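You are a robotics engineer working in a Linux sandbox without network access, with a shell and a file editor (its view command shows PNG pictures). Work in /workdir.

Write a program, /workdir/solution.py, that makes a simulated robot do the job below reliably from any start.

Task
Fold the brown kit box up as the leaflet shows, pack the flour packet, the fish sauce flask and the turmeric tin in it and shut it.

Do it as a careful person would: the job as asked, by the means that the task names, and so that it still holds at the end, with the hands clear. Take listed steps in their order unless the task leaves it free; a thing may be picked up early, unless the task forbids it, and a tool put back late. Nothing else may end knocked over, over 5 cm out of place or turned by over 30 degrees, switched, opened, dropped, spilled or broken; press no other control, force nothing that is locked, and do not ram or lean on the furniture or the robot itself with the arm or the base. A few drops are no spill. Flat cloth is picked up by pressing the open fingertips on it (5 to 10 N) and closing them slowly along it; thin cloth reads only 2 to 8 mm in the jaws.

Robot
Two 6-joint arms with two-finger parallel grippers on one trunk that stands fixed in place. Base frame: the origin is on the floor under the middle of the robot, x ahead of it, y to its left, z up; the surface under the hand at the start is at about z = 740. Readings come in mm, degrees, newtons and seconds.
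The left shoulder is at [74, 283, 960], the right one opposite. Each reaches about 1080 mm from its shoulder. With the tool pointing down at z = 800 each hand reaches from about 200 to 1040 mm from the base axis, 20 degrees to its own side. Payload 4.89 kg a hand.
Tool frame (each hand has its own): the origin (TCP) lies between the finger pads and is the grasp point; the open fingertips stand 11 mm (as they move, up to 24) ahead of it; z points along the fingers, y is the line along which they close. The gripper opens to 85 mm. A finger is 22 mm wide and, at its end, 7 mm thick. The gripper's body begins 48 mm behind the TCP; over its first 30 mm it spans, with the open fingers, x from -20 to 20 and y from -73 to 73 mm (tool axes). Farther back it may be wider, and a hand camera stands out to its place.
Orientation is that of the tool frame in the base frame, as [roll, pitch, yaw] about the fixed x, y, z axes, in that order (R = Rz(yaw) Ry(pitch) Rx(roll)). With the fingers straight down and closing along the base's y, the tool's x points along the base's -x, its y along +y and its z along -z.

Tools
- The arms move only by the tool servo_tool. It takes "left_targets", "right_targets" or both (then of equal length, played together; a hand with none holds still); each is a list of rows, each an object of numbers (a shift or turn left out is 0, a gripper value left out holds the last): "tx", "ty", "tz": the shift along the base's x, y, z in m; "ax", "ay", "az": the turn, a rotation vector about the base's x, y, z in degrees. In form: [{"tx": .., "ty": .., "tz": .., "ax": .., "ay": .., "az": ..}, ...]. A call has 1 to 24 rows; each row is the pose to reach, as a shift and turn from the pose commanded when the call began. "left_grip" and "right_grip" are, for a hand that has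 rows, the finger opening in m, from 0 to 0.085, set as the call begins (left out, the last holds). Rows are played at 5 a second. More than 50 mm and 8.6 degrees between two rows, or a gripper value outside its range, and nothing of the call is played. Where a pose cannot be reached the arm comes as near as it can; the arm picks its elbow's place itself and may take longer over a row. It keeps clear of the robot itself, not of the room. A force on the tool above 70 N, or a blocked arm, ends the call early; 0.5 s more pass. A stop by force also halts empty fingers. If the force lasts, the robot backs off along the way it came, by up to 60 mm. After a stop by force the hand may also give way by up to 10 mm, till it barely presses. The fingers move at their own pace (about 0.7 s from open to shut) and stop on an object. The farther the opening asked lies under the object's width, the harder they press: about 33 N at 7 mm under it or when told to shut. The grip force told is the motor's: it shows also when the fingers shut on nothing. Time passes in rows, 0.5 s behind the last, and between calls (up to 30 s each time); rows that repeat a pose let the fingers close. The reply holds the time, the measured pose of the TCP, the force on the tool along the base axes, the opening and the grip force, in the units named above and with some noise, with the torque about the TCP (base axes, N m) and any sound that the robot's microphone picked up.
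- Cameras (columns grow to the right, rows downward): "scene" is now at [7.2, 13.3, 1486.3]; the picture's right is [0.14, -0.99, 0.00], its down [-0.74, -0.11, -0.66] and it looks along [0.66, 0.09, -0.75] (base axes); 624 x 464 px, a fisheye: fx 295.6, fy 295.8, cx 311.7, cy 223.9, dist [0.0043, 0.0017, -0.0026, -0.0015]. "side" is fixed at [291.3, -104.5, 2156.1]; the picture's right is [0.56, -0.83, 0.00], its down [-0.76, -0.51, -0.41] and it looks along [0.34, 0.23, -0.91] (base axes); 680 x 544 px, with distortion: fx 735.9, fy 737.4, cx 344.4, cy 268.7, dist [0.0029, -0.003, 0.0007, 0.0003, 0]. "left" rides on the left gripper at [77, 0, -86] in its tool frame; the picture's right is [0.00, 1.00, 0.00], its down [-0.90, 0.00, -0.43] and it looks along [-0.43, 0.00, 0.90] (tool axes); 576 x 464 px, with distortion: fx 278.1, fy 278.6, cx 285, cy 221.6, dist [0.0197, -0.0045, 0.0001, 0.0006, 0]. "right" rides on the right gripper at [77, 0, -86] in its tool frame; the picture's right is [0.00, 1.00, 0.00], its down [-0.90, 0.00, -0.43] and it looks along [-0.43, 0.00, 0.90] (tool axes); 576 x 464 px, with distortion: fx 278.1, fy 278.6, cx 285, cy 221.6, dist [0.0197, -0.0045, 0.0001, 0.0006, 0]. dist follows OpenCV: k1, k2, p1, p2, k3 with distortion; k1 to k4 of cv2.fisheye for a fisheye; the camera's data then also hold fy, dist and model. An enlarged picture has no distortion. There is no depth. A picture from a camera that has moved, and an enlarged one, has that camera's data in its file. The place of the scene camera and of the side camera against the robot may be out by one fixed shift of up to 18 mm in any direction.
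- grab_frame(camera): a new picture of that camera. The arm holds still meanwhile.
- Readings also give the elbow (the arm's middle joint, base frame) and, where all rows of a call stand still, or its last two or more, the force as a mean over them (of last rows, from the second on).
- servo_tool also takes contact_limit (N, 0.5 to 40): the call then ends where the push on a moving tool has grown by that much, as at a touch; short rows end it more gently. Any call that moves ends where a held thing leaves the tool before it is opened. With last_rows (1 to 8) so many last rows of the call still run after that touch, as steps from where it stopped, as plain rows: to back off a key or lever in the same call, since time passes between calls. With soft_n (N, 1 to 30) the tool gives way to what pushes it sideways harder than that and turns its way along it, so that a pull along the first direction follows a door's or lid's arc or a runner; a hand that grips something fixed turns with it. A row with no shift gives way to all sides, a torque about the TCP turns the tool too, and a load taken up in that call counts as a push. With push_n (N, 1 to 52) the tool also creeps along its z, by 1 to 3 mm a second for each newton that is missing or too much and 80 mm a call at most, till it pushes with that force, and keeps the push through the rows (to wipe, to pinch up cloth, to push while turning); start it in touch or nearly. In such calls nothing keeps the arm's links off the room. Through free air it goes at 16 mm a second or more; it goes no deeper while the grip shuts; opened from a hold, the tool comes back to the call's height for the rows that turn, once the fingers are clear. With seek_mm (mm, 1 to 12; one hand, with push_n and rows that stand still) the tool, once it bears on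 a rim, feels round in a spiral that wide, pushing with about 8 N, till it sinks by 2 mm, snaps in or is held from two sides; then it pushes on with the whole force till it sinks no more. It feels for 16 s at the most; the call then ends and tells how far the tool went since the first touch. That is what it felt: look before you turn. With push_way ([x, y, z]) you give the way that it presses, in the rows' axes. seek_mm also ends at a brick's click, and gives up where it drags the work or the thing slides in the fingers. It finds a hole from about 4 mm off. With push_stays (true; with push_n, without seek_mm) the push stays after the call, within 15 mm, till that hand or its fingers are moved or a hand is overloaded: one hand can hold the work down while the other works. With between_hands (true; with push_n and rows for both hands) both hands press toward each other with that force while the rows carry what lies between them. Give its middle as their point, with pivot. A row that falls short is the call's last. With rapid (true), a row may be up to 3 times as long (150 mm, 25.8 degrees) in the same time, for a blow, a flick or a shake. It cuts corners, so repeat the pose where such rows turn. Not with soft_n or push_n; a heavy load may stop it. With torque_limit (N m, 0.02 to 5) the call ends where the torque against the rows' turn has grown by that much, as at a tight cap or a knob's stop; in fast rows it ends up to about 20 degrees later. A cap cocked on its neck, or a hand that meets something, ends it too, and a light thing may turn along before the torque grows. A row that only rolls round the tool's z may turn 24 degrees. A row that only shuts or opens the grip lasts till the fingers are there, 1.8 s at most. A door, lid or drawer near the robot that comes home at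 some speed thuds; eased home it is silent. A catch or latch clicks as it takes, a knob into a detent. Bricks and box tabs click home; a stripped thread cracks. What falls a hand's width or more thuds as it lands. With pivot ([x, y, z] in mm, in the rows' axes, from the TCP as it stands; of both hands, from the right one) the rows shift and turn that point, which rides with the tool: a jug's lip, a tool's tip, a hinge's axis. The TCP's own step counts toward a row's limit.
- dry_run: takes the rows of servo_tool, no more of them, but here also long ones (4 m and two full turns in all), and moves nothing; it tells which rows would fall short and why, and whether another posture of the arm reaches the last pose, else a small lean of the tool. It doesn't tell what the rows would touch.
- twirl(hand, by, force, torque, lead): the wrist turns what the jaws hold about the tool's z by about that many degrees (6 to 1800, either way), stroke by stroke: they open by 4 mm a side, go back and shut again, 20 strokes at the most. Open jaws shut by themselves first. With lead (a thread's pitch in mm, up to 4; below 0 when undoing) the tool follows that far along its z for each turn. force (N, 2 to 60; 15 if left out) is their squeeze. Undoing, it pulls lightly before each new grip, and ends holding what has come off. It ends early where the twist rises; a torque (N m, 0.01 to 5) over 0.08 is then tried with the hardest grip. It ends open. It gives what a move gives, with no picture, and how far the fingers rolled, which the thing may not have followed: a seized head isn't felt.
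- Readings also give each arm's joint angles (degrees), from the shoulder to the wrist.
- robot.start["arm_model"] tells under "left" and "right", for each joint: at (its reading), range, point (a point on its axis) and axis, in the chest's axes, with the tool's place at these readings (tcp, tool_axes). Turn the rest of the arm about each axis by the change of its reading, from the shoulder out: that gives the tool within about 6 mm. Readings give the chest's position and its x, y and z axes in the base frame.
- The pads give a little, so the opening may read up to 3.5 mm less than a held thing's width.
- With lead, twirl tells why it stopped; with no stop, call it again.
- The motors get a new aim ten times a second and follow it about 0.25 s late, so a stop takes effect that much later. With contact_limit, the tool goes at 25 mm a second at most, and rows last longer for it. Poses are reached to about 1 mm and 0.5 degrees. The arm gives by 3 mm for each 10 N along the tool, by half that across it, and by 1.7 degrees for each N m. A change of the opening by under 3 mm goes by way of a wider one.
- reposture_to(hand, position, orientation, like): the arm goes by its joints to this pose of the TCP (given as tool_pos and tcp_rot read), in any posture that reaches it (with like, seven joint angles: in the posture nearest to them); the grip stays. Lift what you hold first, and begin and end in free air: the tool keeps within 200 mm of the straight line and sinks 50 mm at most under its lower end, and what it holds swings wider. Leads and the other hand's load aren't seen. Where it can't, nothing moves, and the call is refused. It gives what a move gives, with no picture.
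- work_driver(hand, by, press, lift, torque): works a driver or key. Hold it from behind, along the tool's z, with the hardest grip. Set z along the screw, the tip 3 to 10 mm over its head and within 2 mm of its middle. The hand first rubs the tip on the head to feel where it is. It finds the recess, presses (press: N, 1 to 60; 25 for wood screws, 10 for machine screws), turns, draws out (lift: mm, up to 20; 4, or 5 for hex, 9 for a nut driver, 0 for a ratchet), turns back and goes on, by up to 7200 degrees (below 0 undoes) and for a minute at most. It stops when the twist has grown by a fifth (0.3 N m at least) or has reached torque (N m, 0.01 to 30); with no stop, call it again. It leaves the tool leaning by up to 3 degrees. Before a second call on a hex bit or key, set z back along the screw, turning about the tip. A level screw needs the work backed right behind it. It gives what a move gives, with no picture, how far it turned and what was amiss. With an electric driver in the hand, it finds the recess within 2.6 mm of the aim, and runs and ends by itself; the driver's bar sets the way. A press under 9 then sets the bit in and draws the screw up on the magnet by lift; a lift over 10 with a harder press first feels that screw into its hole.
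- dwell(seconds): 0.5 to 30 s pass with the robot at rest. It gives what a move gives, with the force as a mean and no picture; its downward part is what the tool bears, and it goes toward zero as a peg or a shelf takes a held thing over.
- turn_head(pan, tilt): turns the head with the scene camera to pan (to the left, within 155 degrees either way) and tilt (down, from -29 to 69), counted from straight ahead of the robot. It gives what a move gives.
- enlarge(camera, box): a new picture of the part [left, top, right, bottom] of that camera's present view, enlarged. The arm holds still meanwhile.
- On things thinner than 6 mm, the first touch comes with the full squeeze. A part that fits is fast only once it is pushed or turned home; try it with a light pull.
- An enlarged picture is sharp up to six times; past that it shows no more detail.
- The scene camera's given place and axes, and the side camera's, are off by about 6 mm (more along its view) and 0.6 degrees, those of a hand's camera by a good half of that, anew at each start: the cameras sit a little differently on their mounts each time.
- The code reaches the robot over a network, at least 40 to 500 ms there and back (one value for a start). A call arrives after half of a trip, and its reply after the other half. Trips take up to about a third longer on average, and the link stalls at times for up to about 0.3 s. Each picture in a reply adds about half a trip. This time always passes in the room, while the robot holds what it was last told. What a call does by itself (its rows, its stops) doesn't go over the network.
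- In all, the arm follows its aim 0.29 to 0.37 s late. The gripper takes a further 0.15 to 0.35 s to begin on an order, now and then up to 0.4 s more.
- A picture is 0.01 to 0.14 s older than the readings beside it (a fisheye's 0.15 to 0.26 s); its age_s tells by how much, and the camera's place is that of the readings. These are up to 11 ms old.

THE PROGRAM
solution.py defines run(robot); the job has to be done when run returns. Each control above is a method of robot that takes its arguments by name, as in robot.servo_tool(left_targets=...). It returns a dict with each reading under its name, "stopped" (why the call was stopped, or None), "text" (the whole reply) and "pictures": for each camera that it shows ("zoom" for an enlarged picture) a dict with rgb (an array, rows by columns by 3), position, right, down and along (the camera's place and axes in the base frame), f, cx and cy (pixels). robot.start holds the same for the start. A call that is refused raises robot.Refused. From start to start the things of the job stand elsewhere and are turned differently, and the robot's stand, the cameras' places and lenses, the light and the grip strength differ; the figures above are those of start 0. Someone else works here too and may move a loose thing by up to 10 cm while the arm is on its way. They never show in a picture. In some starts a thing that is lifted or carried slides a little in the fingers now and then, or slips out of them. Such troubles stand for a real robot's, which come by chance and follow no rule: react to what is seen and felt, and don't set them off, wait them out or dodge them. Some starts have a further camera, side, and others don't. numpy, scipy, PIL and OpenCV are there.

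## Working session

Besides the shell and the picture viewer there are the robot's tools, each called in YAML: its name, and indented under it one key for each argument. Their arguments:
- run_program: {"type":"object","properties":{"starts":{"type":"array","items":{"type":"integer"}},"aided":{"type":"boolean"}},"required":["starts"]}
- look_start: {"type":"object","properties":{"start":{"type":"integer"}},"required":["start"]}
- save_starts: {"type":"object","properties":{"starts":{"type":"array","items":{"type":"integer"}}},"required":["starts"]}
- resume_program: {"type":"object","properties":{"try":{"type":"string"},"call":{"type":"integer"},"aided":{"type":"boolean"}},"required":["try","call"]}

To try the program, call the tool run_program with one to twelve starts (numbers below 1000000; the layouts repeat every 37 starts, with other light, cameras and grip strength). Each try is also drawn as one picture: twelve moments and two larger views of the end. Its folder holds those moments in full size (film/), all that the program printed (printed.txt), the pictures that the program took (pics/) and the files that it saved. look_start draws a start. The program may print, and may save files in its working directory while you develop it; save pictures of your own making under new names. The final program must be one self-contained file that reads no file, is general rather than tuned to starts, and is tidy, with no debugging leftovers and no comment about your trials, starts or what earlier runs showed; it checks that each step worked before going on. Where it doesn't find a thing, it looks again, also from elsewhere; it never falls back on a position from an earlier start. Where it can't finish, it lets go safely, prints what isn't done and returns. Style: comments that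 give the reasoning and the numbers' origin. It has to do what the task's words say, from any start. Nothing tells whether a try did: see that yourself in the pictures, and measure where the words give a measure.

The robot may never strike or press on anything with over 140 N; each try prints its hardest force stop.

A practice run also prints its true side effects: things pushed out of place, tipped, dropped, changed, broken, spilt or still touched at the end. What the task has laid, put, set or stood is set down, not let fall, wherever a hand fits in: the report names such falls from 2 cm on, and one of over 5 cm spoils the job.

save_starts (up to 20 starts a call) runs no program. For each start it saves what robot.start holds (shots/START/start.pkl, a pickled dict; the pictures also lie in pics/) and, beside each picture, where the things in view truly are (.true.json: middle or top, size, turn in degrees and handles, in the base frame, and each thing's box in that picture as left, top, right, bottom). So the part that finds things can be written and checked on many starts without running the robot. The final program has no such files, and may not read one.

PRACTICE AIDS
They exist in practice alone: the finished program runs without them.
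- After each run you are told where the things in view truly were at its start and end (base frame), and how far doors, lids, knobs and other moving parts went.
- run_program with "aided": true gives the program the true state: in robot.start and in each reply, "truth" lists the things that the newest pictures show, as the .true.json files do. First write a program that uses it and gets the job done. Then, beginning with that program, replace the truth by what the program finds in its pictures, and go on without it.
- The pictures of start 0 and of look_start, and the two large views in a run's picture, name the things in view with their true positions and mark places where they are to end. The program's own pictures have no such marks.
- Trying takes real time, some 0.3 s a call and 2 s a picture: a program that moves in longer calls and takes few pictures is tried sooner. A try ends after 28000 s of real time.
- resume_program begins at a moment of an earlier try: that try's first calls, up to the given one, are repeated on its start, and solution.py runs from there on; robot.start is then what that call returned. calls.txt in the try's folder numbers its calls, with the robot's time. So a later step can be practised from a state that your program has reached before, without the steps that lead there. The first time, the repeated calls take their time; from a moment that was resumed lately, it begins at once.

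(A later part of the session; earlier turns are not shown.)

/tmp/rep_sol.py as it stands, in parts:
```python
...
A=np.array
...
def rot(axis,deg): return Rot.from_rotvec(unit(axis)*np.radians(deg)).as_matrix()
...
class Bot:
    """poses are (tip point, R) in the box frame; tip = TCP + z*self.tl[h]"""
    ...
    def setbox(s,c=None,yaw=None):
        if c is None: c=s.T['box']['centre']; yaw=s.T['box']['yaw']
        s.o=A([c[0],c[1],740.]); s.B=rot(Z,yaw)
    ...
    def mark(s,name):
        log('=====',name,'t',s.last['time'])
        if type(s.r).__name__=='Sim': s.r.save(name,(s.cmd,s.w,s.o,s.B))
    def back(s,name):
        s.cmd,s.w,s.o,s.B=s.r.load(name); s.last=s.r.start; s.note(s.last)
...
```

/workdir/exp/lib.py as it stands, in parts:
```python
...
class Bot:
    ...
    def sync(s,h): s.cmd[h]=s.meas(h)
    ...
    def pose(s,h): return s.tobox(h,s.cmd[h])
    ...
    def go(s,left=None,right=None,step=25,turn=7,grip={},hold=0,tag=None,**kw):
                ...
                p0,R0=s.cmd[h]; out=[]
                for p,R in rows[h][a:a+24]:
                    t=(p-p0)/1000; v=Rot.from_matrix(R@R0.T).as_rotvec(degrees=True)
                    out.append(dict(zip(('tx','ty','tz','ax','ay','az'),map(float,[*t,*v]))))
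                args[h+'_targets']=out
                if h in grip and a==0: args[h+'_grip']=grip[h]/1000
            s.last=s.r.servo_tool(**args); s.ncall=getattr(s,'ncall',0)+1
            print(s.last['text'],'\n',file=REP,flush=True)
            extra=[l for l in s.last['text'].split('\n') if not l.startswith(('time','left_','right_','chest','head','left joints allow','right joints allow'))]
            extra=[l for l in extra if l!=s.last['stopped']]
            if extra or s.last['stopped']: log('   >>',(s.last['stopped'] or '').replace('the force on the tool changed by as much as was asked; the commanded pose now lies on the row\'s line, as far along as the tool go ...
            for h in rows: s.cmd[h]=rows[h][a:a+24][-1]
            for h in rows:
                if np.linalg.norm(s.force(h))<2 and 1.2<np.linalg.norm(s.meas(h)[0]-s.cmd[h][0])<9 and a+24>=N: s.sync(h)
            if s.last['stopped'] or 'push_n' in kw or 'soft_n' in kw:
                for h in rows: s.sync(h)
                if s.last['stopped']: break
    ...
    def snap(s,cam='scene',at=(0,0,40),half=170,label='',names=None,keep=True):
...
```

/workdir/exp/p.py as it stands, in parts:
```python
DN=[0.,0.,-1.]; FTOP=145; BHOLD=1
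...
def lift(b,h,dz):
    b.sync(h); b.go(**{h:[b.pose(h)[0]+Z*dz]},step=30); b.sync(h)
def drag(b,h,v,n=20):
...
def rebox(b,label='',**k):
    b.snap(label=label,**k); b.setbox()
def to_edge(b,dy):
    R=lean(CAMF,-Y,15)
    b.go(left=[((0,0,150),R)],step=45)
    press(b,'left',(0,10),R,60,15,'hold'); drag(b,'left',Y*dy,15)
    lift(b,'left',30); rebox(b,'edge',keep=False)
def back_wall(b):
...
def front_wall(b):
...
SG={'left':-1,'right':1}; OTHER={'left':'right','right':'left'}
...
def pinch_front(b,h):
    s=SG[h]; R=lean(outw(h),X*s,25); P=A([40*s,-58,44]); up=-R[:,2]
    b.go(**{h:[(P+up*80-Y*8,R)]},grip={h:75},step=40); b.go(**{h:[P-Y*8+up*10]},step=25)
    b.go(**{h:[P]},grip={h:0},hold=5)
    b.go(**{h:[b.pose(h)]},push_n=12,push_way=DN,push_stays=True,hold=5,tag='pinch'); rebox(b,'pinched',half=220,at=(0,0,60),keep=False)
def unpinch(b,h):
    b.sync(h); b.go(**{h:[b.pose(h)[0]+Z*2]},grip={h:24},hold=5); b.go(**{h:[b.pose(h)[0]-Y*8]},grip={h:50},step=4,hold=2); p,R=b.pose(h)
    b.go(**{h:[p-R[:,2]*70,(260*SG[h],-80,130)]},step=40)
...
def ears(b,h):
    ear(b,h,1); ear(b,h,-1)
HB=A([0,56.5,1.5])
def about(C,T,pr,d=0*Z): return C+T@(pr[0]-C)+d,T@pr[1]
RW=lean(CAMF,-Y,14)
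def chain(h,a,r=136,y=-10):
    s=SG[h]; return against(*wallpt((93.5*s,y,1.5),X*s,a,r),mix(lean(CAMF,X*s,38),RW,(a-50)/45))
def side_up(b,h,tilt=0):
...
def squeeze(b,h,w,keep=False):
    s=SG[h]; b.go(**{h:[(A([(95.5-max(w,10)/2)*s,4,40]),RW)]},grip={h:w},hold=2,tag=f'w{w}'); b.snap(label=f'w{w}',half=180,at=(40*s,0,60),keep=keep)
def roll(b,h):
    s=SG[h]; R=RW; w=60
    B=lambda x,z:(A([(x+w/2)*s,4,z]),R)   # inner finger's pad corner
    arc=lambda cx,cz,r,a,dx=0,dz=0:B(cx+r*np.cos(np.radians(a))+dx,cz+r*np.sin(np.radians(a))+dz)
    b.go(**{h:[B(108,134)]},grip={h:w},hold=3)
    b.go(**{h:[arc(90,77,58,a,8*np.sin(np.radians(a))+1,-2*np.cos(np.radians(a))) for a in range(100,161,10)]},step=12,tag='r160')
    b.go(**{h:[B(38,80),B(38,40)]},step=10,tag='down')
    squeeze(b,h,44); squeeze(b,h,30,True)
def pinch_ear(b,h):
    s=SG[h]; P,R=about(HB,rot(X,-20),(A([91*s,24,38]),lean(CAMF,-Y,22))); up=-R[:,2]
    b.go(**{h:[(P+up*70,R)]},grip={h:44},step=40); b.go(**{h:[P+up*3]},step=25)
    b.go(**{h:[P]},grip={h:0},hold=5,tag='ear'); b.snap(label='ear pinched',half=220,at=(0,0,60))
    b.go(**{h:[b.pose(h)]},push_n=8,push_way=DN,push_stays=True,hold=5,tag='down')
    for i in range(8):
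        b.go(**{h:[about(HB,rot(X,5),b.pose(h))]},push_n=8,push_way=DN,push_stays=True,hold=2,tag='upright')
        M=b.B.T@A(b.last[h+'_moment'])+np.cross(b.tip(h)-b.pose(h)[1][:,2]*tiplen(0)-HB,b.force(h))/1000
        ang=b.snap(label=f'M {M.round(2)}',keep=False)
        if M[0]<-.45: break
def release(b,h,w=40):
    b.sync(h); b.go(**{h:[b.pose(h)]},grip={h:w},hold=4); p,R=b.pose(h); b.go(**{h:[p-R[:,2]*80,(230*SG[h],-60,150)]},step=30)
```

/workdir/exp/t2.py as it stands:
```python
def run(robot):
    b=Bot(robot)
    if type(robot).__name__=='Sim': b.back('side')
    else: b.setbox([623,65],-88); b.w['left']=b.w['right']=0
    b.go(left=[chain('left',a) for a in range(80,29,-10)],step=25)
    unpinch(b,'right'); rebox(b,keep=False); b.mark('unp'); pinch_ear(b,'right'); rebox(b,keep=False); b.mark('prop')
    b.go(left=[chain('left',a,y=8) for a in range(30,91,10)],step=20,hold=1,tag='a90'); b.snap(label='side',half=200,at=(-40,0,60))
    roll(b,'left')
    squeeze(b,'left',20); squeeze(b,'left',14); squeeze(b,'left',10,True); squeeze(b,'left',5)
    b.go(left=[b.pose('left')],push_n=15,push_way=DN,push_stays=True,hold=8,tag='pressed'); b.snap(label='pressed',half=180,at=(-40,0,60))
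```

resume_program:
  try: "018_start0"
  call: 91
  aided: true

```text
start 0: the program ran to its end; ended at 242 s after 48 calls; force stops 3, the hardest at 94 N; side effects: kit is still touched; kit right side is still touched; kit left side is still touched; picture: runs/019_start0/film.png
truly, at the start (base frame, mm): brown kit box middle [691.0, 68.0, 741.0], turned -90.0 degrees; flour packet middle [664.0, 453.0, 748.0], turned -146.0 degrees; brown kit box inside top [695.0, 68.0, 743.0], turned -90.0 degrees; fish sauce flask middle [724.0, -288.0, 748.0], turned -164.0 degrees; turmeric tin middle [838.0, -215.0, 748.0], turned -55.0 degrees; brown kit box left inner wall middle [692.0, 277.0, 741.0], turned to 0.0 degrees (shut 90.0, open 0.0); brown kit box right front ear middle [599.0, -47.0, 741.0], turned to -0.0 degrees (shut 90.0, open 0.0); brown kit box left wall top middle [692.0, 238.0, 741.0], turned to 0.0 degrees (shut 90.0, open 0.0); brown kit box right inner wall middle [690.0, -141.0, 741.0], turned to 0.0 degrees (shut 90.0, open 0.0); brown kit box left front ear middle [600.0, 184.0, 741.0], turned to -0.0 degrees (shut 90.0, open 0.0); brown kit box right wall top middle [691.0, -102.0, 741.0], turned to 0.0 degrees (shut 90.0, open 0.0); brown kit box left outer wall middle [691.0, 198.0, 741.0], turned to -0.0 degrees (shut 90.0, open 0.0); brown kit box right outer wall middle [691.0, -62.0, 741.0], turned to -0.0 degrees (shut 90.0, open 0.0); brown kit box front wall middle [598.0, 69.0, 741.0], turned to -0.0 degrees (shut 90.0, open 0.0); brown kit box left back ear middle [783.0, 183.0, 741.0], turned to 0.0 degrees (shut 90.0, open 0.0); brown kit box right back ear middle [782.0, -47.0, 741.0], turned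 to 0.0 degrees (shut 90.0, open 0.0)
truly, at the end (base frame, mm): brown kit box middle [637.0, 70.0, 741.0], turned -87.0 degrees; flour packet middle [664.0, 453.0, 748.0], turned -146.0 degrees; brown kit box inside top [641.0, 70.0, 743.0], turned -87.0 degrees; fish sauce flask middle [724.0, -288.0, 748.0], turned -164.0 degrees; turmeric tin middle [838.0, -215.0, 748.0], turned -55.0 degrees; brown kit box left outer wall middle [629.0, 199.0, 742.0], turned to 0.0 degrees (shut 90.0, open 0.0); brown kit box right outer wall middle [645.0, -60.0, 742.0], turned to 0.0 degrees (shut 90.0, open 0.0); brown kit box right back ear middle [713.0, -41.0, 774.0], turned to 0.0 degrees (shut 90.0, open 0.0); brown kit box left back ear middle [700.0, 189.0, 774.0], turned to 0.0 degrees (shut 90.0, open 0.0); brown kit box left wall top middle [627.0, 239.0, 742.0], turned to -0.0 degrees (shut 90.0, open 0.0); brown kit box right wall top middle [647.0, -100.0, 742.0], turned to -0.0 degrees (shut 90.0, open 0.0); brown kit box left front ear middle [539.0, 179.0, 742.0], turned to 0.0 degrees (shut 90.0, open 0.0); brown kit box back wall middle [707.0, 74.0, 776.0], turned to 68.3 degrees (shut 90.0, open 0.0); brown kit box right front ear middle [552.0, -51.0, 742.0], turned to 0.1 degrees (shut 90.0, open 0.0); brown kit box left inner wall middle [625.0, 278.0, 742.0], turned to -0.0 degrees (shut 90.0, open 0.0); brown kit box right inner wall middle [649.0, -139.0, 742.0], turned to -0.0 degrees (shut 90.0, open 0.0)
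truly, parts that move: brown kit box left inner wall turns from 90 (shut) to 0 (open) degrees: 0 at the start, -0.1 to 0 on the way, -0 at the end; brown kit box right front ear turns from 90 (shut) to 0 (open) degrees: -0 at the start, -0 to 0.1 on the way, 0.1 at the end; brown kit box left wall top turns from 90 (shut) to 0 (open) degrees: 0 at the start, -0.1 to 0 on the way, -0 at the end; brown kit box right inner wall turns from 90 (shut) to 0 (open) degrees: 0 at the start, 0 to 0 on the way, -0 at the end; brown kit box left front ear turns from 90 (shut) to 0 (open) degrees: -0 at the start, -0 to -0 on the way, 0 at the end; brown kit box right wall top turns from 90 (shut) to 0 (open) degrees: 0 at the start, -0.1 to 0 on the way, -0 at the end; brown kit box left outer wall turns from 90 (shut) to 0 (open) degrees: -0 at the start, -0 to 0.6 on the way, 0 at the end; brown kit box right outer wall turns from 90 (shut) to 0 (open) degrees: -0 at the start, -0 to 0.1 on the way, 0 at the end
```

```bash
cd /workdir; ./last | cut -c1-250
```

```text
/workdir/runs/019_start0
   >> stopped in row 1 (right hand): the arm was blocked (arm near the robot's body); the commanded pose is now the measured one ['hardest press of base, trunk or arm so far: 78 N', 'stops so far: 10, the hardest at 94 N']
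   >>  ['hardest press of base, trunk or arm so far: 78 N', 'stops so far: 10, the hardest at 94 N']
   >>  ["right hand out of reach, approached as far as the arm can: row 2 (row 2: the arm would meet the robot's body; short by 5.0 mm and 0.0 degrees)", 'hardest press of base, trunk or arm so far: 78 N', 'stops so far: 10, the hardest at 94 N']
   >>  ['hardest press of base, trunk or arm so far: 78 N', 'stops so far: 10, the hardest at 94 N']
  snap 0  {'fwall': 0.9, 'rlwing': 1.3} box ([636.0, 69.0, 741.0], -87.0, 0)
===== unp t 195.0
   >>  ['hardest press of base, trunk or arm so far: 78 N', 'stops so far: 10, the hardest at 94 N']
   >>  ['hardest press of base, trunk or arm so far: 78 N', 'stops so far: 10, the hardest at 94 N']
   >>  ['hardest press of base, trunk or arm so far: 78 N', 'stops so far: 10, the hardest at 94 N']
ear t 201.3 r tip[91.  38.1 46.1] err[-0.  -0.3 -0.8] F[-0.2 -0.3 -0.6] w0.0
  snap 0 ear pinched {'bwall': 68.4, 'fwall': 0.9, 'rlwing': 1.3} box ([636.0, 69.0, 741.0], -87.0, 0)
   >>  ['hardest press of base, trunk or arm so far: 78 N', 'stops so far: 10, the hardest at 94 N']
down t 203.5 r tip[90.8 38.5 26.1] err[0. 0. 0.] F[ 0.2 -0.1  0.4] w0.0
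   >>  ['hardest press of base, trunk or arm so far: 78 N', 'stops so far: 10, the hardest at 94 N']
upright t 204.9 r tip[90.9 35.9 12.8] err[0. 0. 0.] F[-0.6 -0.1 -0.6] w0.0
  snap 1 M [ 0.02  0.   -0.02] {'bwall': 68.4, 'fwall': 0.9, 'rlwing': 1.3} box ([636.0, 69.0, 741.0], -87.0, 0)
   >>  ['hardest press of base, trunk or arm so far: 78 N', 'stops so far: 10, the hardest at 94 N']
upright t 206.4 r tip[91.  35.6  4.3] err[0. 0. 0.] F[ 1.7 -3.5 13.2] w0.0
  snap 1 M [-0.41 -1.19 -0.24] {'bwall': 68.4, 'fwall': 0.9, 'rlwing': 1.3} box ([637.0, 69.0, 741.0], -87.0, 0)
   >>  ['hardest press of base, trunk or arm so far: 78 N', 'stops so far: 10, the hardest at 94 N']
upright t 207.9 r tip[90.8 35.9  5.6] err[0. 0. 0.] F[0.9 0.2 8. ] w0.0
  snap 1 M [-0.25 -0.75  0.03] {'bwall': 68.4, 'fwall': 0.9, 'rlwing': 1.3} box ([637.0, 69.0, 741.0], -87.0, 0)
   >>  ['hardest press of base, trunk or arm so far: 78 N', 'stops so far: 10, the hardest at 94 N']
upright t 209.5 r tip[91.  35.8  6.4] err[0. 0. 0.] F[0.5 1.2 6.8] w0.0
  snap 1 M [-0.21 -0.63  0.09] {'bwall': 68.4, 'fwall': 0.9, 'rlwing': 1.3} box ([637.0, 70.0, 741.0], -87.0, 0)
   >>  ['hardest press of base, trunk or arm so far: 78 N', 'stops so far: 10, the hardest at 94 N']
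upright t 211.0 r tip[90.9 35.6  7.3] err[0. 0. 0.] F[-0.1  1.4  7.5] w0.0
  snap 1 M [-0.19 -0.62  0.09] {'bwall': 68.4, 'fwall': 0.9, 'rlwing': 1.3} box ([637.0, 70.0, 741.0], -87.0, 0)
   >>  ['hardest press of base, trunk or arm so far: 78 N', 'stops so far: 10, the hardest at 94 N']
upright t 212.6 r tip[90.9 35.3  8.4] err[0. 0. 0.] F[1.  1.5 7. ] w0.0
  snap 1 M [-0.19 -0.6   0.14] {'bwall': 68.4, 'fwall': 0.9, 'rlwing': 1.3} box ([637.0, 70.0, 741.0], -87.0, 0)
   >>  ['hardest press of base, trunk or arm so far: 78 N', 'stops so far: 10, the hardest at 94 N']
upright t 214.1 r tip[90.7 34.6  9.2] err[0. 0. 0.] F[-0.9  1.7  6.5] w0.0
  snap 1 M [-0.15 -0.62  0.13] {'bwall': 68.4, 'fwall': 0.9, 'rlwing': 1.3} box ([637.0, 70.0, 741.0], -87.0, 0)
   >>  ['hardest press of base, trunk or arm so far: 78 N', 'stops so far: 10, the hardest at 94 N']
upright t 215.6 r tip[90.8 34.3 10. ] err[0. 0. 0.] F[1.1 1.9 6.9] w0.0
  snap 1 M [-0.22 -0.59  0.21] {'bwall': 68.4, 'fwall': 0.9, 'rlwing': 1.3} box ([637.0, 70.0, 741.0], -87.0, 0)
  snap 1  {'bwall': 68.4, 'fwall': 0.9, 'rlwing': 1.3} box ([637.0, 70.0, 741.0], -87.0, 0)
===== prop t 215.6
   >>  ['hardest press of base, trunk or arm so far: 78 N', 'stops so far: 10, the hardest at 94 N']
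   >>  ['hardest press of base, trunk or arm so far: 78 N', 'stops so far: 10, the hardest at 94 N']
a90 t 223.3 l tip[-101.7    8.7  138. ] err[0.2 0.7 0.5] F[0.  0.5 0.1] w0.0
  snap 1 side {'bwall': 68.4, 'fwall': 0.9, 'rlwing': 1.3} box ([637.0, 70.0, 741.0], -87.0, 0)
   >>  ['hardest press of base, trunk or arm so far: 78 N', 'stops so far: 10, the hardest at 94 N']
   >>  ['hardest press of base, trunk or arm so far: 78 N', 'stops so far: 10, the hardest at 94 N']
r160 t 227.7 l tip[-68.6   3.2  99.5] err[0. 0. 0.] F[-0.4 -0.2  0.4] w60.4
   >>  ['hardest press of base, trunk or arm so far: 78 N', 'stops so far: 10, the hardest at 94 N']
down t 229.7 l tip[-68.4   4.3  39.8] err[-0.4  0.3 -0.2] F[0.1 0.5 0. ] w60.4
   >>  ['hardest press of base, trunk or arm so far: 78 N', 'stops so far: 10, the hardest at 94 N']
w44 t 231.0 l tip[-73.8   4.2  39.3] err[-0.3  0.2 -0.7] F[-0.5 -0.2 -0.7] w44.5
  snap 2 w44 {'bwall': 68.3} box ([637.0, 70.0, 741.0], -87.0, 0)
   >>  ['hardest press of base, trunk or arm so far: 78 N', 'stops so far: 10, the hardest at 94 N']
w30 t 232.6 l tip[-81.5   4.5  39.4] err[0. 0. 0.] F[-0.1  0.   0.4] w30.6
  snap 2 w30 {'bwall': 68.3} box ([637.0, 70.0, 741.0], -87.0, 0)
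   >>  ['hardest press of base, trunk or arm so far: 78 N', 'stops so far: 10, the hardest at 94 N']
w20 t 234.1 l tip[-85.6   3.9  39.8] err[-0.1 -0.1 -0.2] F[ 0.3  0.2 -0.2] w20.5
  snap 3 w20 {'bwall': 68.3} box ([637.0, 70.0, 741.0], -87.0, 0)
   >>  ['hardest press of base, trunk or arm so far: 78 N', 'stops so far: 10, the hardest at 94 N']
w14 t 235.7 l tip[-88.2   4.4  39.8] err[ 0.3  0.4 -0.2] F[ 0.2  0.6 -0.6] w14.4
  snap 3 w14 {'bwall': 68.3} box ([637.0, 70.0, 741.0], -87.0, 0)
   >>  ['hardest press of base, trunk or arm so far: 78 N', 'stops so far: 10, the hardest at 94 N']
w10 t 237.9 l tip[-90.2   5.3  40. ] err[0. 0. 0.] F[0.  0.2 0.3] w10.4
  snap 3 w10 {'bwall': 68.3} box ([637.0, 70.0, 741.0], -87.0, 0)
   >>  ['hardest press of base, trunk or arm so far: 78 N', 'stops so far: 10, the hardest at 94 N']
w5 t 239.5 l tip[-90.8   2.9  40.1] err[-0.3 -1.1  0.1] F[-0.1 -0.5 -0.7] w4.8
  snap 4 w5 {'bwall': 68.3} box ([637.0, 70.0, 741.0], -87.0, 0)
   >>  ['hardest press of base, trunk or arm so far: 78 N', 'stops so far: 10, the hardest at 94 N']
pressed t 242.2 l tip[-90.8   2.8   4.6] err[0. 0. 0.] F[-1.4 -3.6 18. ] w4.8
  snap 4 pressed {'bwall': 68.3} box ([637.0, 70.0, 741.0], -87.0, 0)
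```

```bash
cd /workdir
python3 - <<'E'
s=open('exp/p.py').read()
s=s.replace("s=SG[h]; R=RW; w=60","s=SG[h]; R=RW; w=76")
s=s.replace("    squeeze(b,h,44); squeeze(b,h,30,True)\n","    b.snap(label='down',half=180,at=(40*s,0,60),keep=False); squeeze(b,h,56); squeeze(b,h,40); squeeze(b,h,28)\n")
s=s.replace("b.sync(h); b.go(**{h:[b.pose(h)[0]+Z*dz]},step=30); b.sync(h)","b.sync(h); b.go(**{h:[b.pose(h)[0]+Z*dz]},grip={h:b.w[h]+7},step=30); b.sync(h)")
open('exp/p.py','w').write(s)
s=open('exp/lib.py').read()
s=s.replace("('time','left_',","('time','hardest','stops so','left_',")
open('exp/lib.py','w').write(s)
E
./rep exp/p.py exp/t2.py | cut -c1-250 | sed -n '/===== prop/,$p'
```

```text
===== prop t 176.9
   >>  ['  ~ Lback/left_inner_wall:2']
a90 t 180.5 l tip[-102.1    8.   137.5] err[-0.2 -0.   0. ] F[-1.5  0.3  0.6] w-0.1
  snap 1 side {'bwall': 92.1, 'fwall': 83.5, 'lbear': 89.1, 'lfear': 89.9, 'liwall': 8.5, 'llwing': -3.1, 'lowall': 81.9, 'lwtop': 8.9, 'lid': -4.2, 'rbear': 88.9, 'rfear': 89.8} box ([631.3, 70.9, 741.7], -86.4, 0.1)
   >>  ['  ~ Lback/left_inner_wall:2']
   >>  ['  ~ Lback/left_inner_wall:3']
r160 t 184.3 l tip[-77.2   4.   98.9] err[0.1 0.  0.2] F[0.5 1.3 2.1] w76.0
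down t 186.1 l tip[-75.8   4.   40.1] err[0.2 0.  0.1] F[1.6 0.1 1.5] w76.1
  snap 2 down {'bwall': 91.3, 'fwall': 83.7, 'lbear': 89.2, 'lfear': 88.5, 'liwall': 105.9, 'llwing': -1.1, 'lowall': 85.7, 'lwtop': 23.4, 'lid': -3.5, 'rbear': 89.0, 'rfear': 89.8} box ([630.6, 70.9, 741.6], -86.2, 0.1)
   >>  ['ARMS 17 parts 4 4']
w56 t 187.3 l tip[-68.1   3.9  39.8] err[-0.6 -0.1 -0.2] F[-6.1 -0.7 -1.4] w58.8
  snap 2 w56 {'bwall': 91.2, 'fwall': 83.9, 'lbear': 89.2, 'lfear': 88.7, 'liwall': 113.0, 'lowall': 86.5, 'lwtop': 18.6, 'lid': -4.0, 'rbear': 89.0, 'rfear': 89.8, 'rowall': 1.4} box ([630.4, 71.4, 743.8], -86.3, 1.4)
   >>  ['  ~ Lpad/left_outer_wall:33 Lpad/left_inner_wall:40 Lspring/left_inner_wall:2']
w40 t 188.5 l tip[-74.5   4.3  39.2] err[ 1.   0.3 -0.8] F[12.6  3.7 -7.5] w50.9
  snap 2 w40 {'bwall': 90.9, 'fwall': 84.2, 'lbear': 89.2, 'lfear': 88.6, 'liwall': 127.3, 'llwing': -0.7, 'lowall': 87.4, 'lwtop': 9.4, 'lid': -3.4, 'rbear': 86.5, 'rfear': 89.8, 'rowall': 3.0} box ([629.9, 76.5, 746.7], -86.6, 3.1)
   >>  ['  ~ Rpad/right_back_ear:38 Lspring/left_inner_wall:1 Lpad/left_inner_wall:42']
w28 t 189.7 l tip[-81.9   3.9  39.5] err[-0.4 -0.1 -0.5] F[-5.6 -1.4 -5.2] w29.3
  snap 2 w28 {'bwall': 91.0, 'fwall': 84.9, 'lbear': 90.0, 'lfear': 89.9, 'liwall': 133.3, 'llwing': -1.6, 'lowall': 90.5, 'lwtop': 23.8, 'lid': -3.8, 'rbear': 87.8, 'rfear': 89.8, 'rowall': 4.6} box ([630.3, 74.9, 748.8], -86.4, 4.5)
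w20 t 190.9 l tip[-85.9   3.9  39.5] err[-0.4 -0.1 -0.5] F[-3.5 -1.1 -4.3] w21.3
  snap 2 w20 {'bwall': 91.0, 'fwall': 85.0, 'lbear': 90.1, 'lfear': 89.8, 'liwall': 131.8, 'llwing': -1.2, 'lowall': 90.6, 'lwtop': 33.2, 'lid': -3.8, 'rbear': 87.8, 'rfear': 89.8, 'rowall': 4.5} box ([630.3, 74.9, 748.7], -86.4, 4.4)
w14 t 192.1 l tip[-88.9   3.9  39.6] err[-0.4 -0.1 -0.4] F[-2.7 -0.7 -4.7] w15.3
  snap 2 w14 {'bwall': 91.0, 'fwall': 85.1, 'lbear': 90.1, 'lfear': 89.9, 'liwall': 128.9, 'llwing': -1.2, 'lowall': 90.6, 'lwtop': 42.9, 'lid': -3.8, 'rbear': 87.8, 'rfear': 89.8, 'rowall': 4.2} box ([630.2, 74.9, 748.6], -86.4, 4.4)
w10 t 193.3 l tip[-90.7   4.   39.4] err[-0.2 -0.  -0.6] F[-1.5 -0.4 -5.5] w11.9
  snap 2 w10 {'bwall': 90.9, 'fwall': 85.1, 'lbear': 90.1, 'lfear': 89.9, 'liwall': 127.1, 'llwing': -0.9, 'lowall': 90.6, 'lwtop': 48.4, 'lid': -3.7, 'rbear': 87.6, 'rfear': 89.8, 'rowall': 4.2} box ([630.1, 75.0, 748.5], -86.4, 4.2)
w5 t 194.5 l tip[-90.9   3.9  39.1] err[-0.4 -0.1 -0.9] F[ 0.5 -0.2 -8.7] w9.9
  snap 3 w5 {'bwall': 91.0, 'fwall': 84.3, 'lbear': 90.1, 'lfear': 89.8, 'liwall': 129.0, 'llwing': -1.5, 'lowall': 90.7, 'lwtop': 48.2, 'lid': -3.9, 'rbear': 87.9, 'rfear': 89.8, 'rowall': 2.4} box ([629.1, 73.8, 749.5], -86.6, 3.8)
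pressed t 196.9 l tip[-90.7   4.1  18.2] err[0. 0. 0.] F[-0.6 -0.5  4.4] w7.1
  snap 3 pressed {'bwall': 90.9, 'fwall': 83.2, 'lbear': 89.7, 'lfear': 89.5, 'liwall': 128.5, 'llwing': -1.7, 'lowall': 90.3, 'lwtop': 51.8, 'lid': -4.0, 'rbear': 89.0, 'rfear': 89.8, 'rowall': 1.0} box ([631.0, 70.7, 741.5], -86.3, 0.1)
```

```bash
cd /workdir; python3 - <<'E'
s=open('exp/p.py').read()
s=s.replace("""        if M[0]<-.45: break
""","""        if M[0]<-.4: break
    b.go(**{h:[about(HB,rot(X,-np.clip(4+5*(-M[0]-.15),5,9)),b.pose(h))]},push_n=12,push_way=DN,push_stays=True,hold=4,tag='eased')
""")
a=s.index("    b.go(**{h:[B(38,80),B(38,40)]}"); e=s.index("def pinch_ear")
s=s[:a]+"""    b.go(**{h:[B(36,80),B(40,38)]},step=10,tag='down'); b.snap(label='down',half=180,at=(40*s,0,60),keep=False)
    C=lambda x,z:(A([x*s,4,z]),R)
    for w,p,q in((46,C(78,27),C(85,23)),(24,C(85,20),C(90.5,19))):
        b.go(**{h:[p,p,p,p,q]},grip={h:w},step=6,tag=f'w{w}'); b.snap(label=f'w{w}',half=180,at=(40*s,0,60),keep=w==24)
    for w in(14,10,0):
        b.go(**{h:[C(90.5,19)]},grip={h:w},hold=4,tag=f'w{w}'); b.snap(label=f'w{w}',half=180,at=(40*s,0,60),keep=w==0)
"""+s[e:]
open('exp/p.py','w').write(s)
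E
cat > exp/t2.py <<'E'
def run(robot):
    b=Bot(robot)
    if type(robot).__name__=='Sim': b.back('side')
    else:
        b.setbox(); to_edge(b,-70); back_wall(b); b.mark('back'); front_wall(b); b.mark('front')
        pinch_front(b,'left'); ears(b,'right'); unpinch(b,'left'); rebox(b,keep=False); b.mark('earsR')
        pinch_front(b,'right'); ears(b,'left'); b.mark('ears'); side_up(b,'left',8); b.mark('side')
    b.go(left=[chain('left',a) for a in range(80,29,-10)],step=25)
    unpinch(b,'right'); rebox(b,keep=False); b.mark('unp'); pinch_ear(b,'right'); rebox(b,keep=False); b.mark('prop')
    b.go(left=[chain('left',a,y=8) for a in range(30,91,10)],step=20,hold=1,tag='a90'); b.snap(label='side',half=200,at=(-40,0,60))
    roll(b,'left')
    b.go(left=[b.pose('left')],push_n=15,push_way=DN,push_stays=True,hold=8,tag='pressed'); b.snap(label='pressed',half=180,at=(-40,0,60),keep=False)
    b.go(left=[b.pose('left')],grip={'left':30},hold=5); b.snap(label='open',half=180,at=(-40,0,60))
E
./rep exp/p.py exp/t2.py | cut -c1-250 | sed -n '/eased/,$p'; sed -i 's/BHOLD=1$/BHOLD=5/' exp/p.py; ./mk exp/p.py exp/t2.py
```

```text
eased t 178.5 r tip[91.  31.7 37.2] err[0. 0. 0.] F[ 1.  -3.4 11.9] w2.7
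  snap 1  {'bwall': 90.2, 'fwall': 83.5, 'lbear': 86.4, 'lfear': 89.9, 'liwall': 2.8, 'lowall': 43.9, 'lwtop': 3.2, 'lid': -3.3, 'rbear': 88.8, 'rfear': 89.8} box ([634.3, 71.3, 741.4], -86.4, 0.1)
===== prop t 178.5
   >>  ['  ~ Rbbox/right_lid_wing:1 Lback/left_inner_wall:2']
a90 t 182.1 l tip[-102.1    8.   137.5] err[-0.1  0.   0. ] F[-1.   0.4  0.3] w-0.0
  snap 1 side {'bwall': 92.0, 'fwall': 83.5, 'lbear': 89.2, 'lfear': 89.9, 'liwall': 7.5, 'llwing': -2.8, 'lowall': 83.1, 'lwtop': 7.8, 'lid': -5.7, 'rbear': 88.4, 'rfear': 89.8} box ([636.8, 71.8, 741.6], -86.8, 0.1)
   >>  ['  ~ Rbbox/right_lid_wing:1 Lback/left_inner_wall:2']
   >>  ['  ~ Rbbox/right_lid_wing:0 Lback/left_inner_wall:3']
r160 t 185.9 l tip[-77.3   4.   98.9] err[-0.1  0.   0.2] F[-1.9  0.3  1.4] w76.0
   >>  ['  ~ Rbbox/right_lid_wing:1']
down t 187.9 l tip[-77.8   4.   38.1] err[0.2 0.  0.1] F[1.6 0.4 1.6] w76.1
  snap 2 down {'bwall': 91.3, 'fwall': 83.7, 'lbear': 89.2, 'lfear': 88.5, 'liwall': 106.3, 'llwing': -0.9, 'lowall': 86.0, 'lwtop': 24.6, 'lid': -4.8, 'rbear': 87.7, 'rfear': 89.8} box ([637.8, 72.6, 741.5], -87.5, 0.1)
   >>  ['  ~ Rbbox/right_lid_wing:1']
w46 t 189.7 l tip[-84.7   4.2  22.9] err[ 0.3  0.2 -0.1] F[ 2.9  1.9 -0.9] w46.1
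  snap 2 w46 {'bwall': 91.0, 'fwall': 84.6, 'lbear': 89.3, 'lfear': 89.2, 'liwall': 128.4, 'llwing': -1.1, 'lowall': 89.7, 'lwtop': 24.4, 'lid': -4.4, 'rbear': 86.2, 'rfear': 89.8, 'rowall': 1.6} box ([638.1, 76.0, 743.8], -88.3, 1.5)
   >>  ['  ~ Rbbox/right_lid_wing:0']
w24 t 191.3 l tip[-90.2   4.1  18.9] err[ 0.3  0.1 -0.1] F[ 3.   1.4 -0.6] w24.1
  snap 2 w24 {'bwall': 91.0, 'fwall': 84.9, 'lbear': 89.9, 'lfear': 89.8, 'liwall': 129.3, 'llwing': -1.4, 'lowall': 90.5, 'lwtop': 38.4, 'lid': -4.5, 'rbear': 85.7, 'rfear': 89.8} box ([640.2, 74.9, 741.8], -89.4, 0.2)
w14 t 192.9 l tip[-90.7   3.9  18.8] err[-0.2 -0.1 -0.2] F[-2.2 -2.  -2.8] w15.1
  snap 3 w14 {'bwall': 91.1, 'fwall': 84.9, 'lbear': 90.1, 'lfear': 89.9, 'liwall': 127.1, 'llwing': -1.6, 'lowall': 90.6, 'lwtop': 46.6, 'lid': -4.6, 'rbear': 85.9, 'rfear': 89.8} box ([640.2, 74.6, 742.1], -89.2, 0.4)
w10 t 194.5 l tip[-91.2   3.8  18.7] err[-0.7 -0.2 -0.3] F[-6.4 -2.1 -3. ] w11.8
  snap 3 w10 {'bwall': 91.0, 'fwall': 84.9, 'lbear': 90.0, 'lfear': 89.9, 'liwall': 125.4, 'llwing': -1.6, 'lowall': 90.6, 'lwtop': 51.9, 'lid': -4.6, 'rbear': 86.4, 'rfear': 89.8} box ([640.2, 73.6, 742.0], -89.1, 0.3)
   >>  ['  ~ Rbbox/right_lid_wing:0 Lpad/left_outer_wall:49 Lpad/left_inner_wall:43 Lback/left_inner_wall:2']
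w0 t 196.1 l tip[-90.5   3.9  19.4] err[-0.  -0.1  0.4] F[-20.3  -5.   11.6] w7.2
  snap 3 w0 {'bwall': 90.8, 'fwall': 83.3, 'lbear': 89.2, 'lfear': 89.2, 'liwall': 133.5, 'lowall': 90.6, 'lwtop': 46.4, 'lid': -4.0, 'rbear': 89.1, 'rfear': 89.8} box ([645.8, 71.9, 741.6], -86.4, 0.0)
   >>  ['  ~ Lpad/left_outer_wall:46 Lpad/left_inner_wall:45 Lfoll/left_inner_wall:9 Lback/left_inner_wall:3']
pressed t 198.5 l tip[-90.5   4.2   7. ] err[0. 0. 0.] F[-24.9  -2.4  20.1] w5.3
  snap 4 pressed {'bwall': 90.7, 'fwall': 83.9, 'lbear': 89.2, 'lfear': 89.4, 'liwall': 129.3, 'lowall': 88.7, 'lwtop': 50.8, 'lid': -3.7, 'rbear': 90.0, 'rfear': 89.9} box ([647.0, 71.4, 741.5], -85.9, 0.1)
   >>  ['  ~ Lpad/left_outer_wall:36 Lpad/left_inner_wall:35 Lspring/left_inner_wall:3']
  snap 4 open {'bwall': 91.1, 'fwall': 83.6, 'lbear': 89.8, 'lfear': 89.7, 'liwall': 121.6, 'llwing': -1.9, 'lowall': 90.3, 'lwtop': 48.7, 'lid': -4.2, 'rbear': 89.1, 'rfear': 89.8} box ([647.0, 72.2, 741.6], -86.0, 0.1)
IK call 14 right [ 6. 81.  1. 64. 36. 69.] 13
IK call 14 right [ 6. 79.  1. 60. 38. 65.] 13
IK call 14 right [ 7. 79. -1. 56. 39. 62.] 11
IK call 14 right [ 7. 76.  2. 55. 41. 59.] 9
mock ok 89 calls 207 s
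```

run_program:
  starts: [0]
  aided: true

```text
start 0: the program ran to its end; ended at 262 s after 131 calls; force stops 0; side effects: kit right back ear is still touched; kit left roll is still touched; kit left inner is still touched; picture: runs/020_start0/film.png
truly, at the start (base frame, mm): brown kit box middle [691.0, 68.0, 741.0], turned -90.0 degrees; flour packet middle [664.0, 453.0, 748.0], turned -146.0 degrees; brown kit box inside top [695.0, 68.0, 743.0], turned -90.0 degrees; fish sauce flask middle [724.0, -288.0, 748.0], turned -164.0 degrees; turmeric tin middle [838.0, -215.0, 748.0], turned -55.0 degrees; brown kit box left inner wall middle [692.0, 277.0, 741.0], turned to 0.0 degrees (shut 90.0, open 0.0); brown kit box right front ear middle [599.0, -47.0, 741.0], turned to -0.0 degrees (shut 90.0, open 0.0); brown kit box left wall top middle [692.0, 238.0, 741.0], turned to 0.0 degrees (shut 90.0, open 0.0); brown kit box right inner wall middle [690.0, -141.0, 741.0], turned to 0.0 degrees (shut 90.0, open 0.0); brown kit box left front ear middle [600.0, 184.0, 741.0], turned to -0.0 degrees (shut 90.0, open 0.0); brown kit box right wall top middle [691.0, -102.0, 741.0], turned to 0.0 degrees (shut 90.0, open 0.0); brown kit box left outer wall middle [691.0, 198.0, 741.0], turned to -0.0 degrees (shut 90.0, open 0.0); brown kit box right outer wall middle [691.0, -62.0, 741.0], turned to -0.0 degrees (shut 90.0, open 0.0); brown kit box front wall middle [598.0, 69.0, 741.0], turned to -0.0 degrees (shut 90.0, open 0.0); brown kit box left back ear middle [783.0, 183.0, 741.0], turned to 0.0 degrees (shut 90.0, open 0.0); brown kit box right back ear middle [782.0, -47.0, 741.0], turned to 0.0 degrees (shut 90.0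, open 0.0)
truly, at the end (base frame, mm): brown kit box middle [627.0, 70.0, 741.0], turned -88.0 degrees; flour packet middle [664.0, 453.0, 748.0], turned -146.0 degrees; brown kit box inside top [631.0, 71.0, 743.0], turned -88.0 degrees; fish sauce flask middle [724.0, -288.0, 748.0], turned -164.0 degrees; turmeric tin middle [838.0, -215.0, 748.0], turned -55.0 degrees; brown kit box left outer wall middle [624.0, 164.0, 778.0], turned to 89.8 degrees (shut 90.0, open 0.0); brown kit box left inner wall middle [625.0, 152.0, 782.0], turned to 108.7 degrees (shut 90.0, open 0.0); brown kit box right back ear middle [664.0, -19.0, 778.0], turned to 88.6 degrees (shut 90.0, open 0.0); brown kit box left back ear middle [658.0, 162.0, 778.0], turned to 89.5 degrees (shut 90.0, open 0.0); brown kit box left front ear middle [588.0, 159.0, 780.0], turned to 89.5 degrees (shut 90.0, open 0.0); brown kit box left wall top middle [624.0, 161.0, 816.0], turned to 61.9 degrees (shut 90.0, open 0.0); brown kit box right front ear middle [594.0, -22.0, 780.0], turned to 86.7 degrees (shut 90.0, open 0.0); brown kit box right outer wall middle [632.0, -60.0, 742.0], turned to 0.6 degrees (shut 90.0, open 0.0); brown kit box right lid wing middle [694.0, -37.0, 869.0], turned to 1.2 degrees (shut 90.0, open 0.0); brown kit box right wall top middle [633.0, -99.0, 742.0], turned to 0.7 degrees (shut 90.0, open 0.0); brown kit box back wall middle [686.0, 72.0, 778.0], turned to 86.8 degrees (shut 90.0, open 0.0)
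truly, parts that move: brown kit box left inner wall turns from 90 (shut) to 0 (open) degrees: 0 at the start, -0.1 to 117 on the way, 108.7 at the end; brown kit box right front ear turns from 90 (shut) to 0 (open) degrees: -0 at the start, -11.1 to 166.3 on the way, 86.7 at the end; brown kit box left wall top turns from 90 (shut) to 0 (open) degrees: 0 at the start, -0.1 to 70.7 on the way, 61.9 at the end; brown kit box right inner wall turns from 90 (shut) to 0 (open) degrees: 0 at the start, 0 to 0.7 on the way, 0.6 at the end; brown kit box left front ear turns from 90 (shut) to 0 (open) degrees: -0 at the start, -11.1 to 167.3 on the way, 89.5 at the end; brown kit box right wall top turns from 90 (shut) to 0 (open) degrees: 0 at the start, -0.1 to 0.8 on the way, 0.7 at the end; brown kit box left outer wall turns from 90 (shut) to 0 (open) degrees: -0 at the start, -0.3 to 90.3 on the way, 89.8 at the end; brown kit box right outer wall turns from 90 (shut) to 0 (open) degrees: -0 at the start, -0 to 4.6 on the way, 0.6 at the end
```

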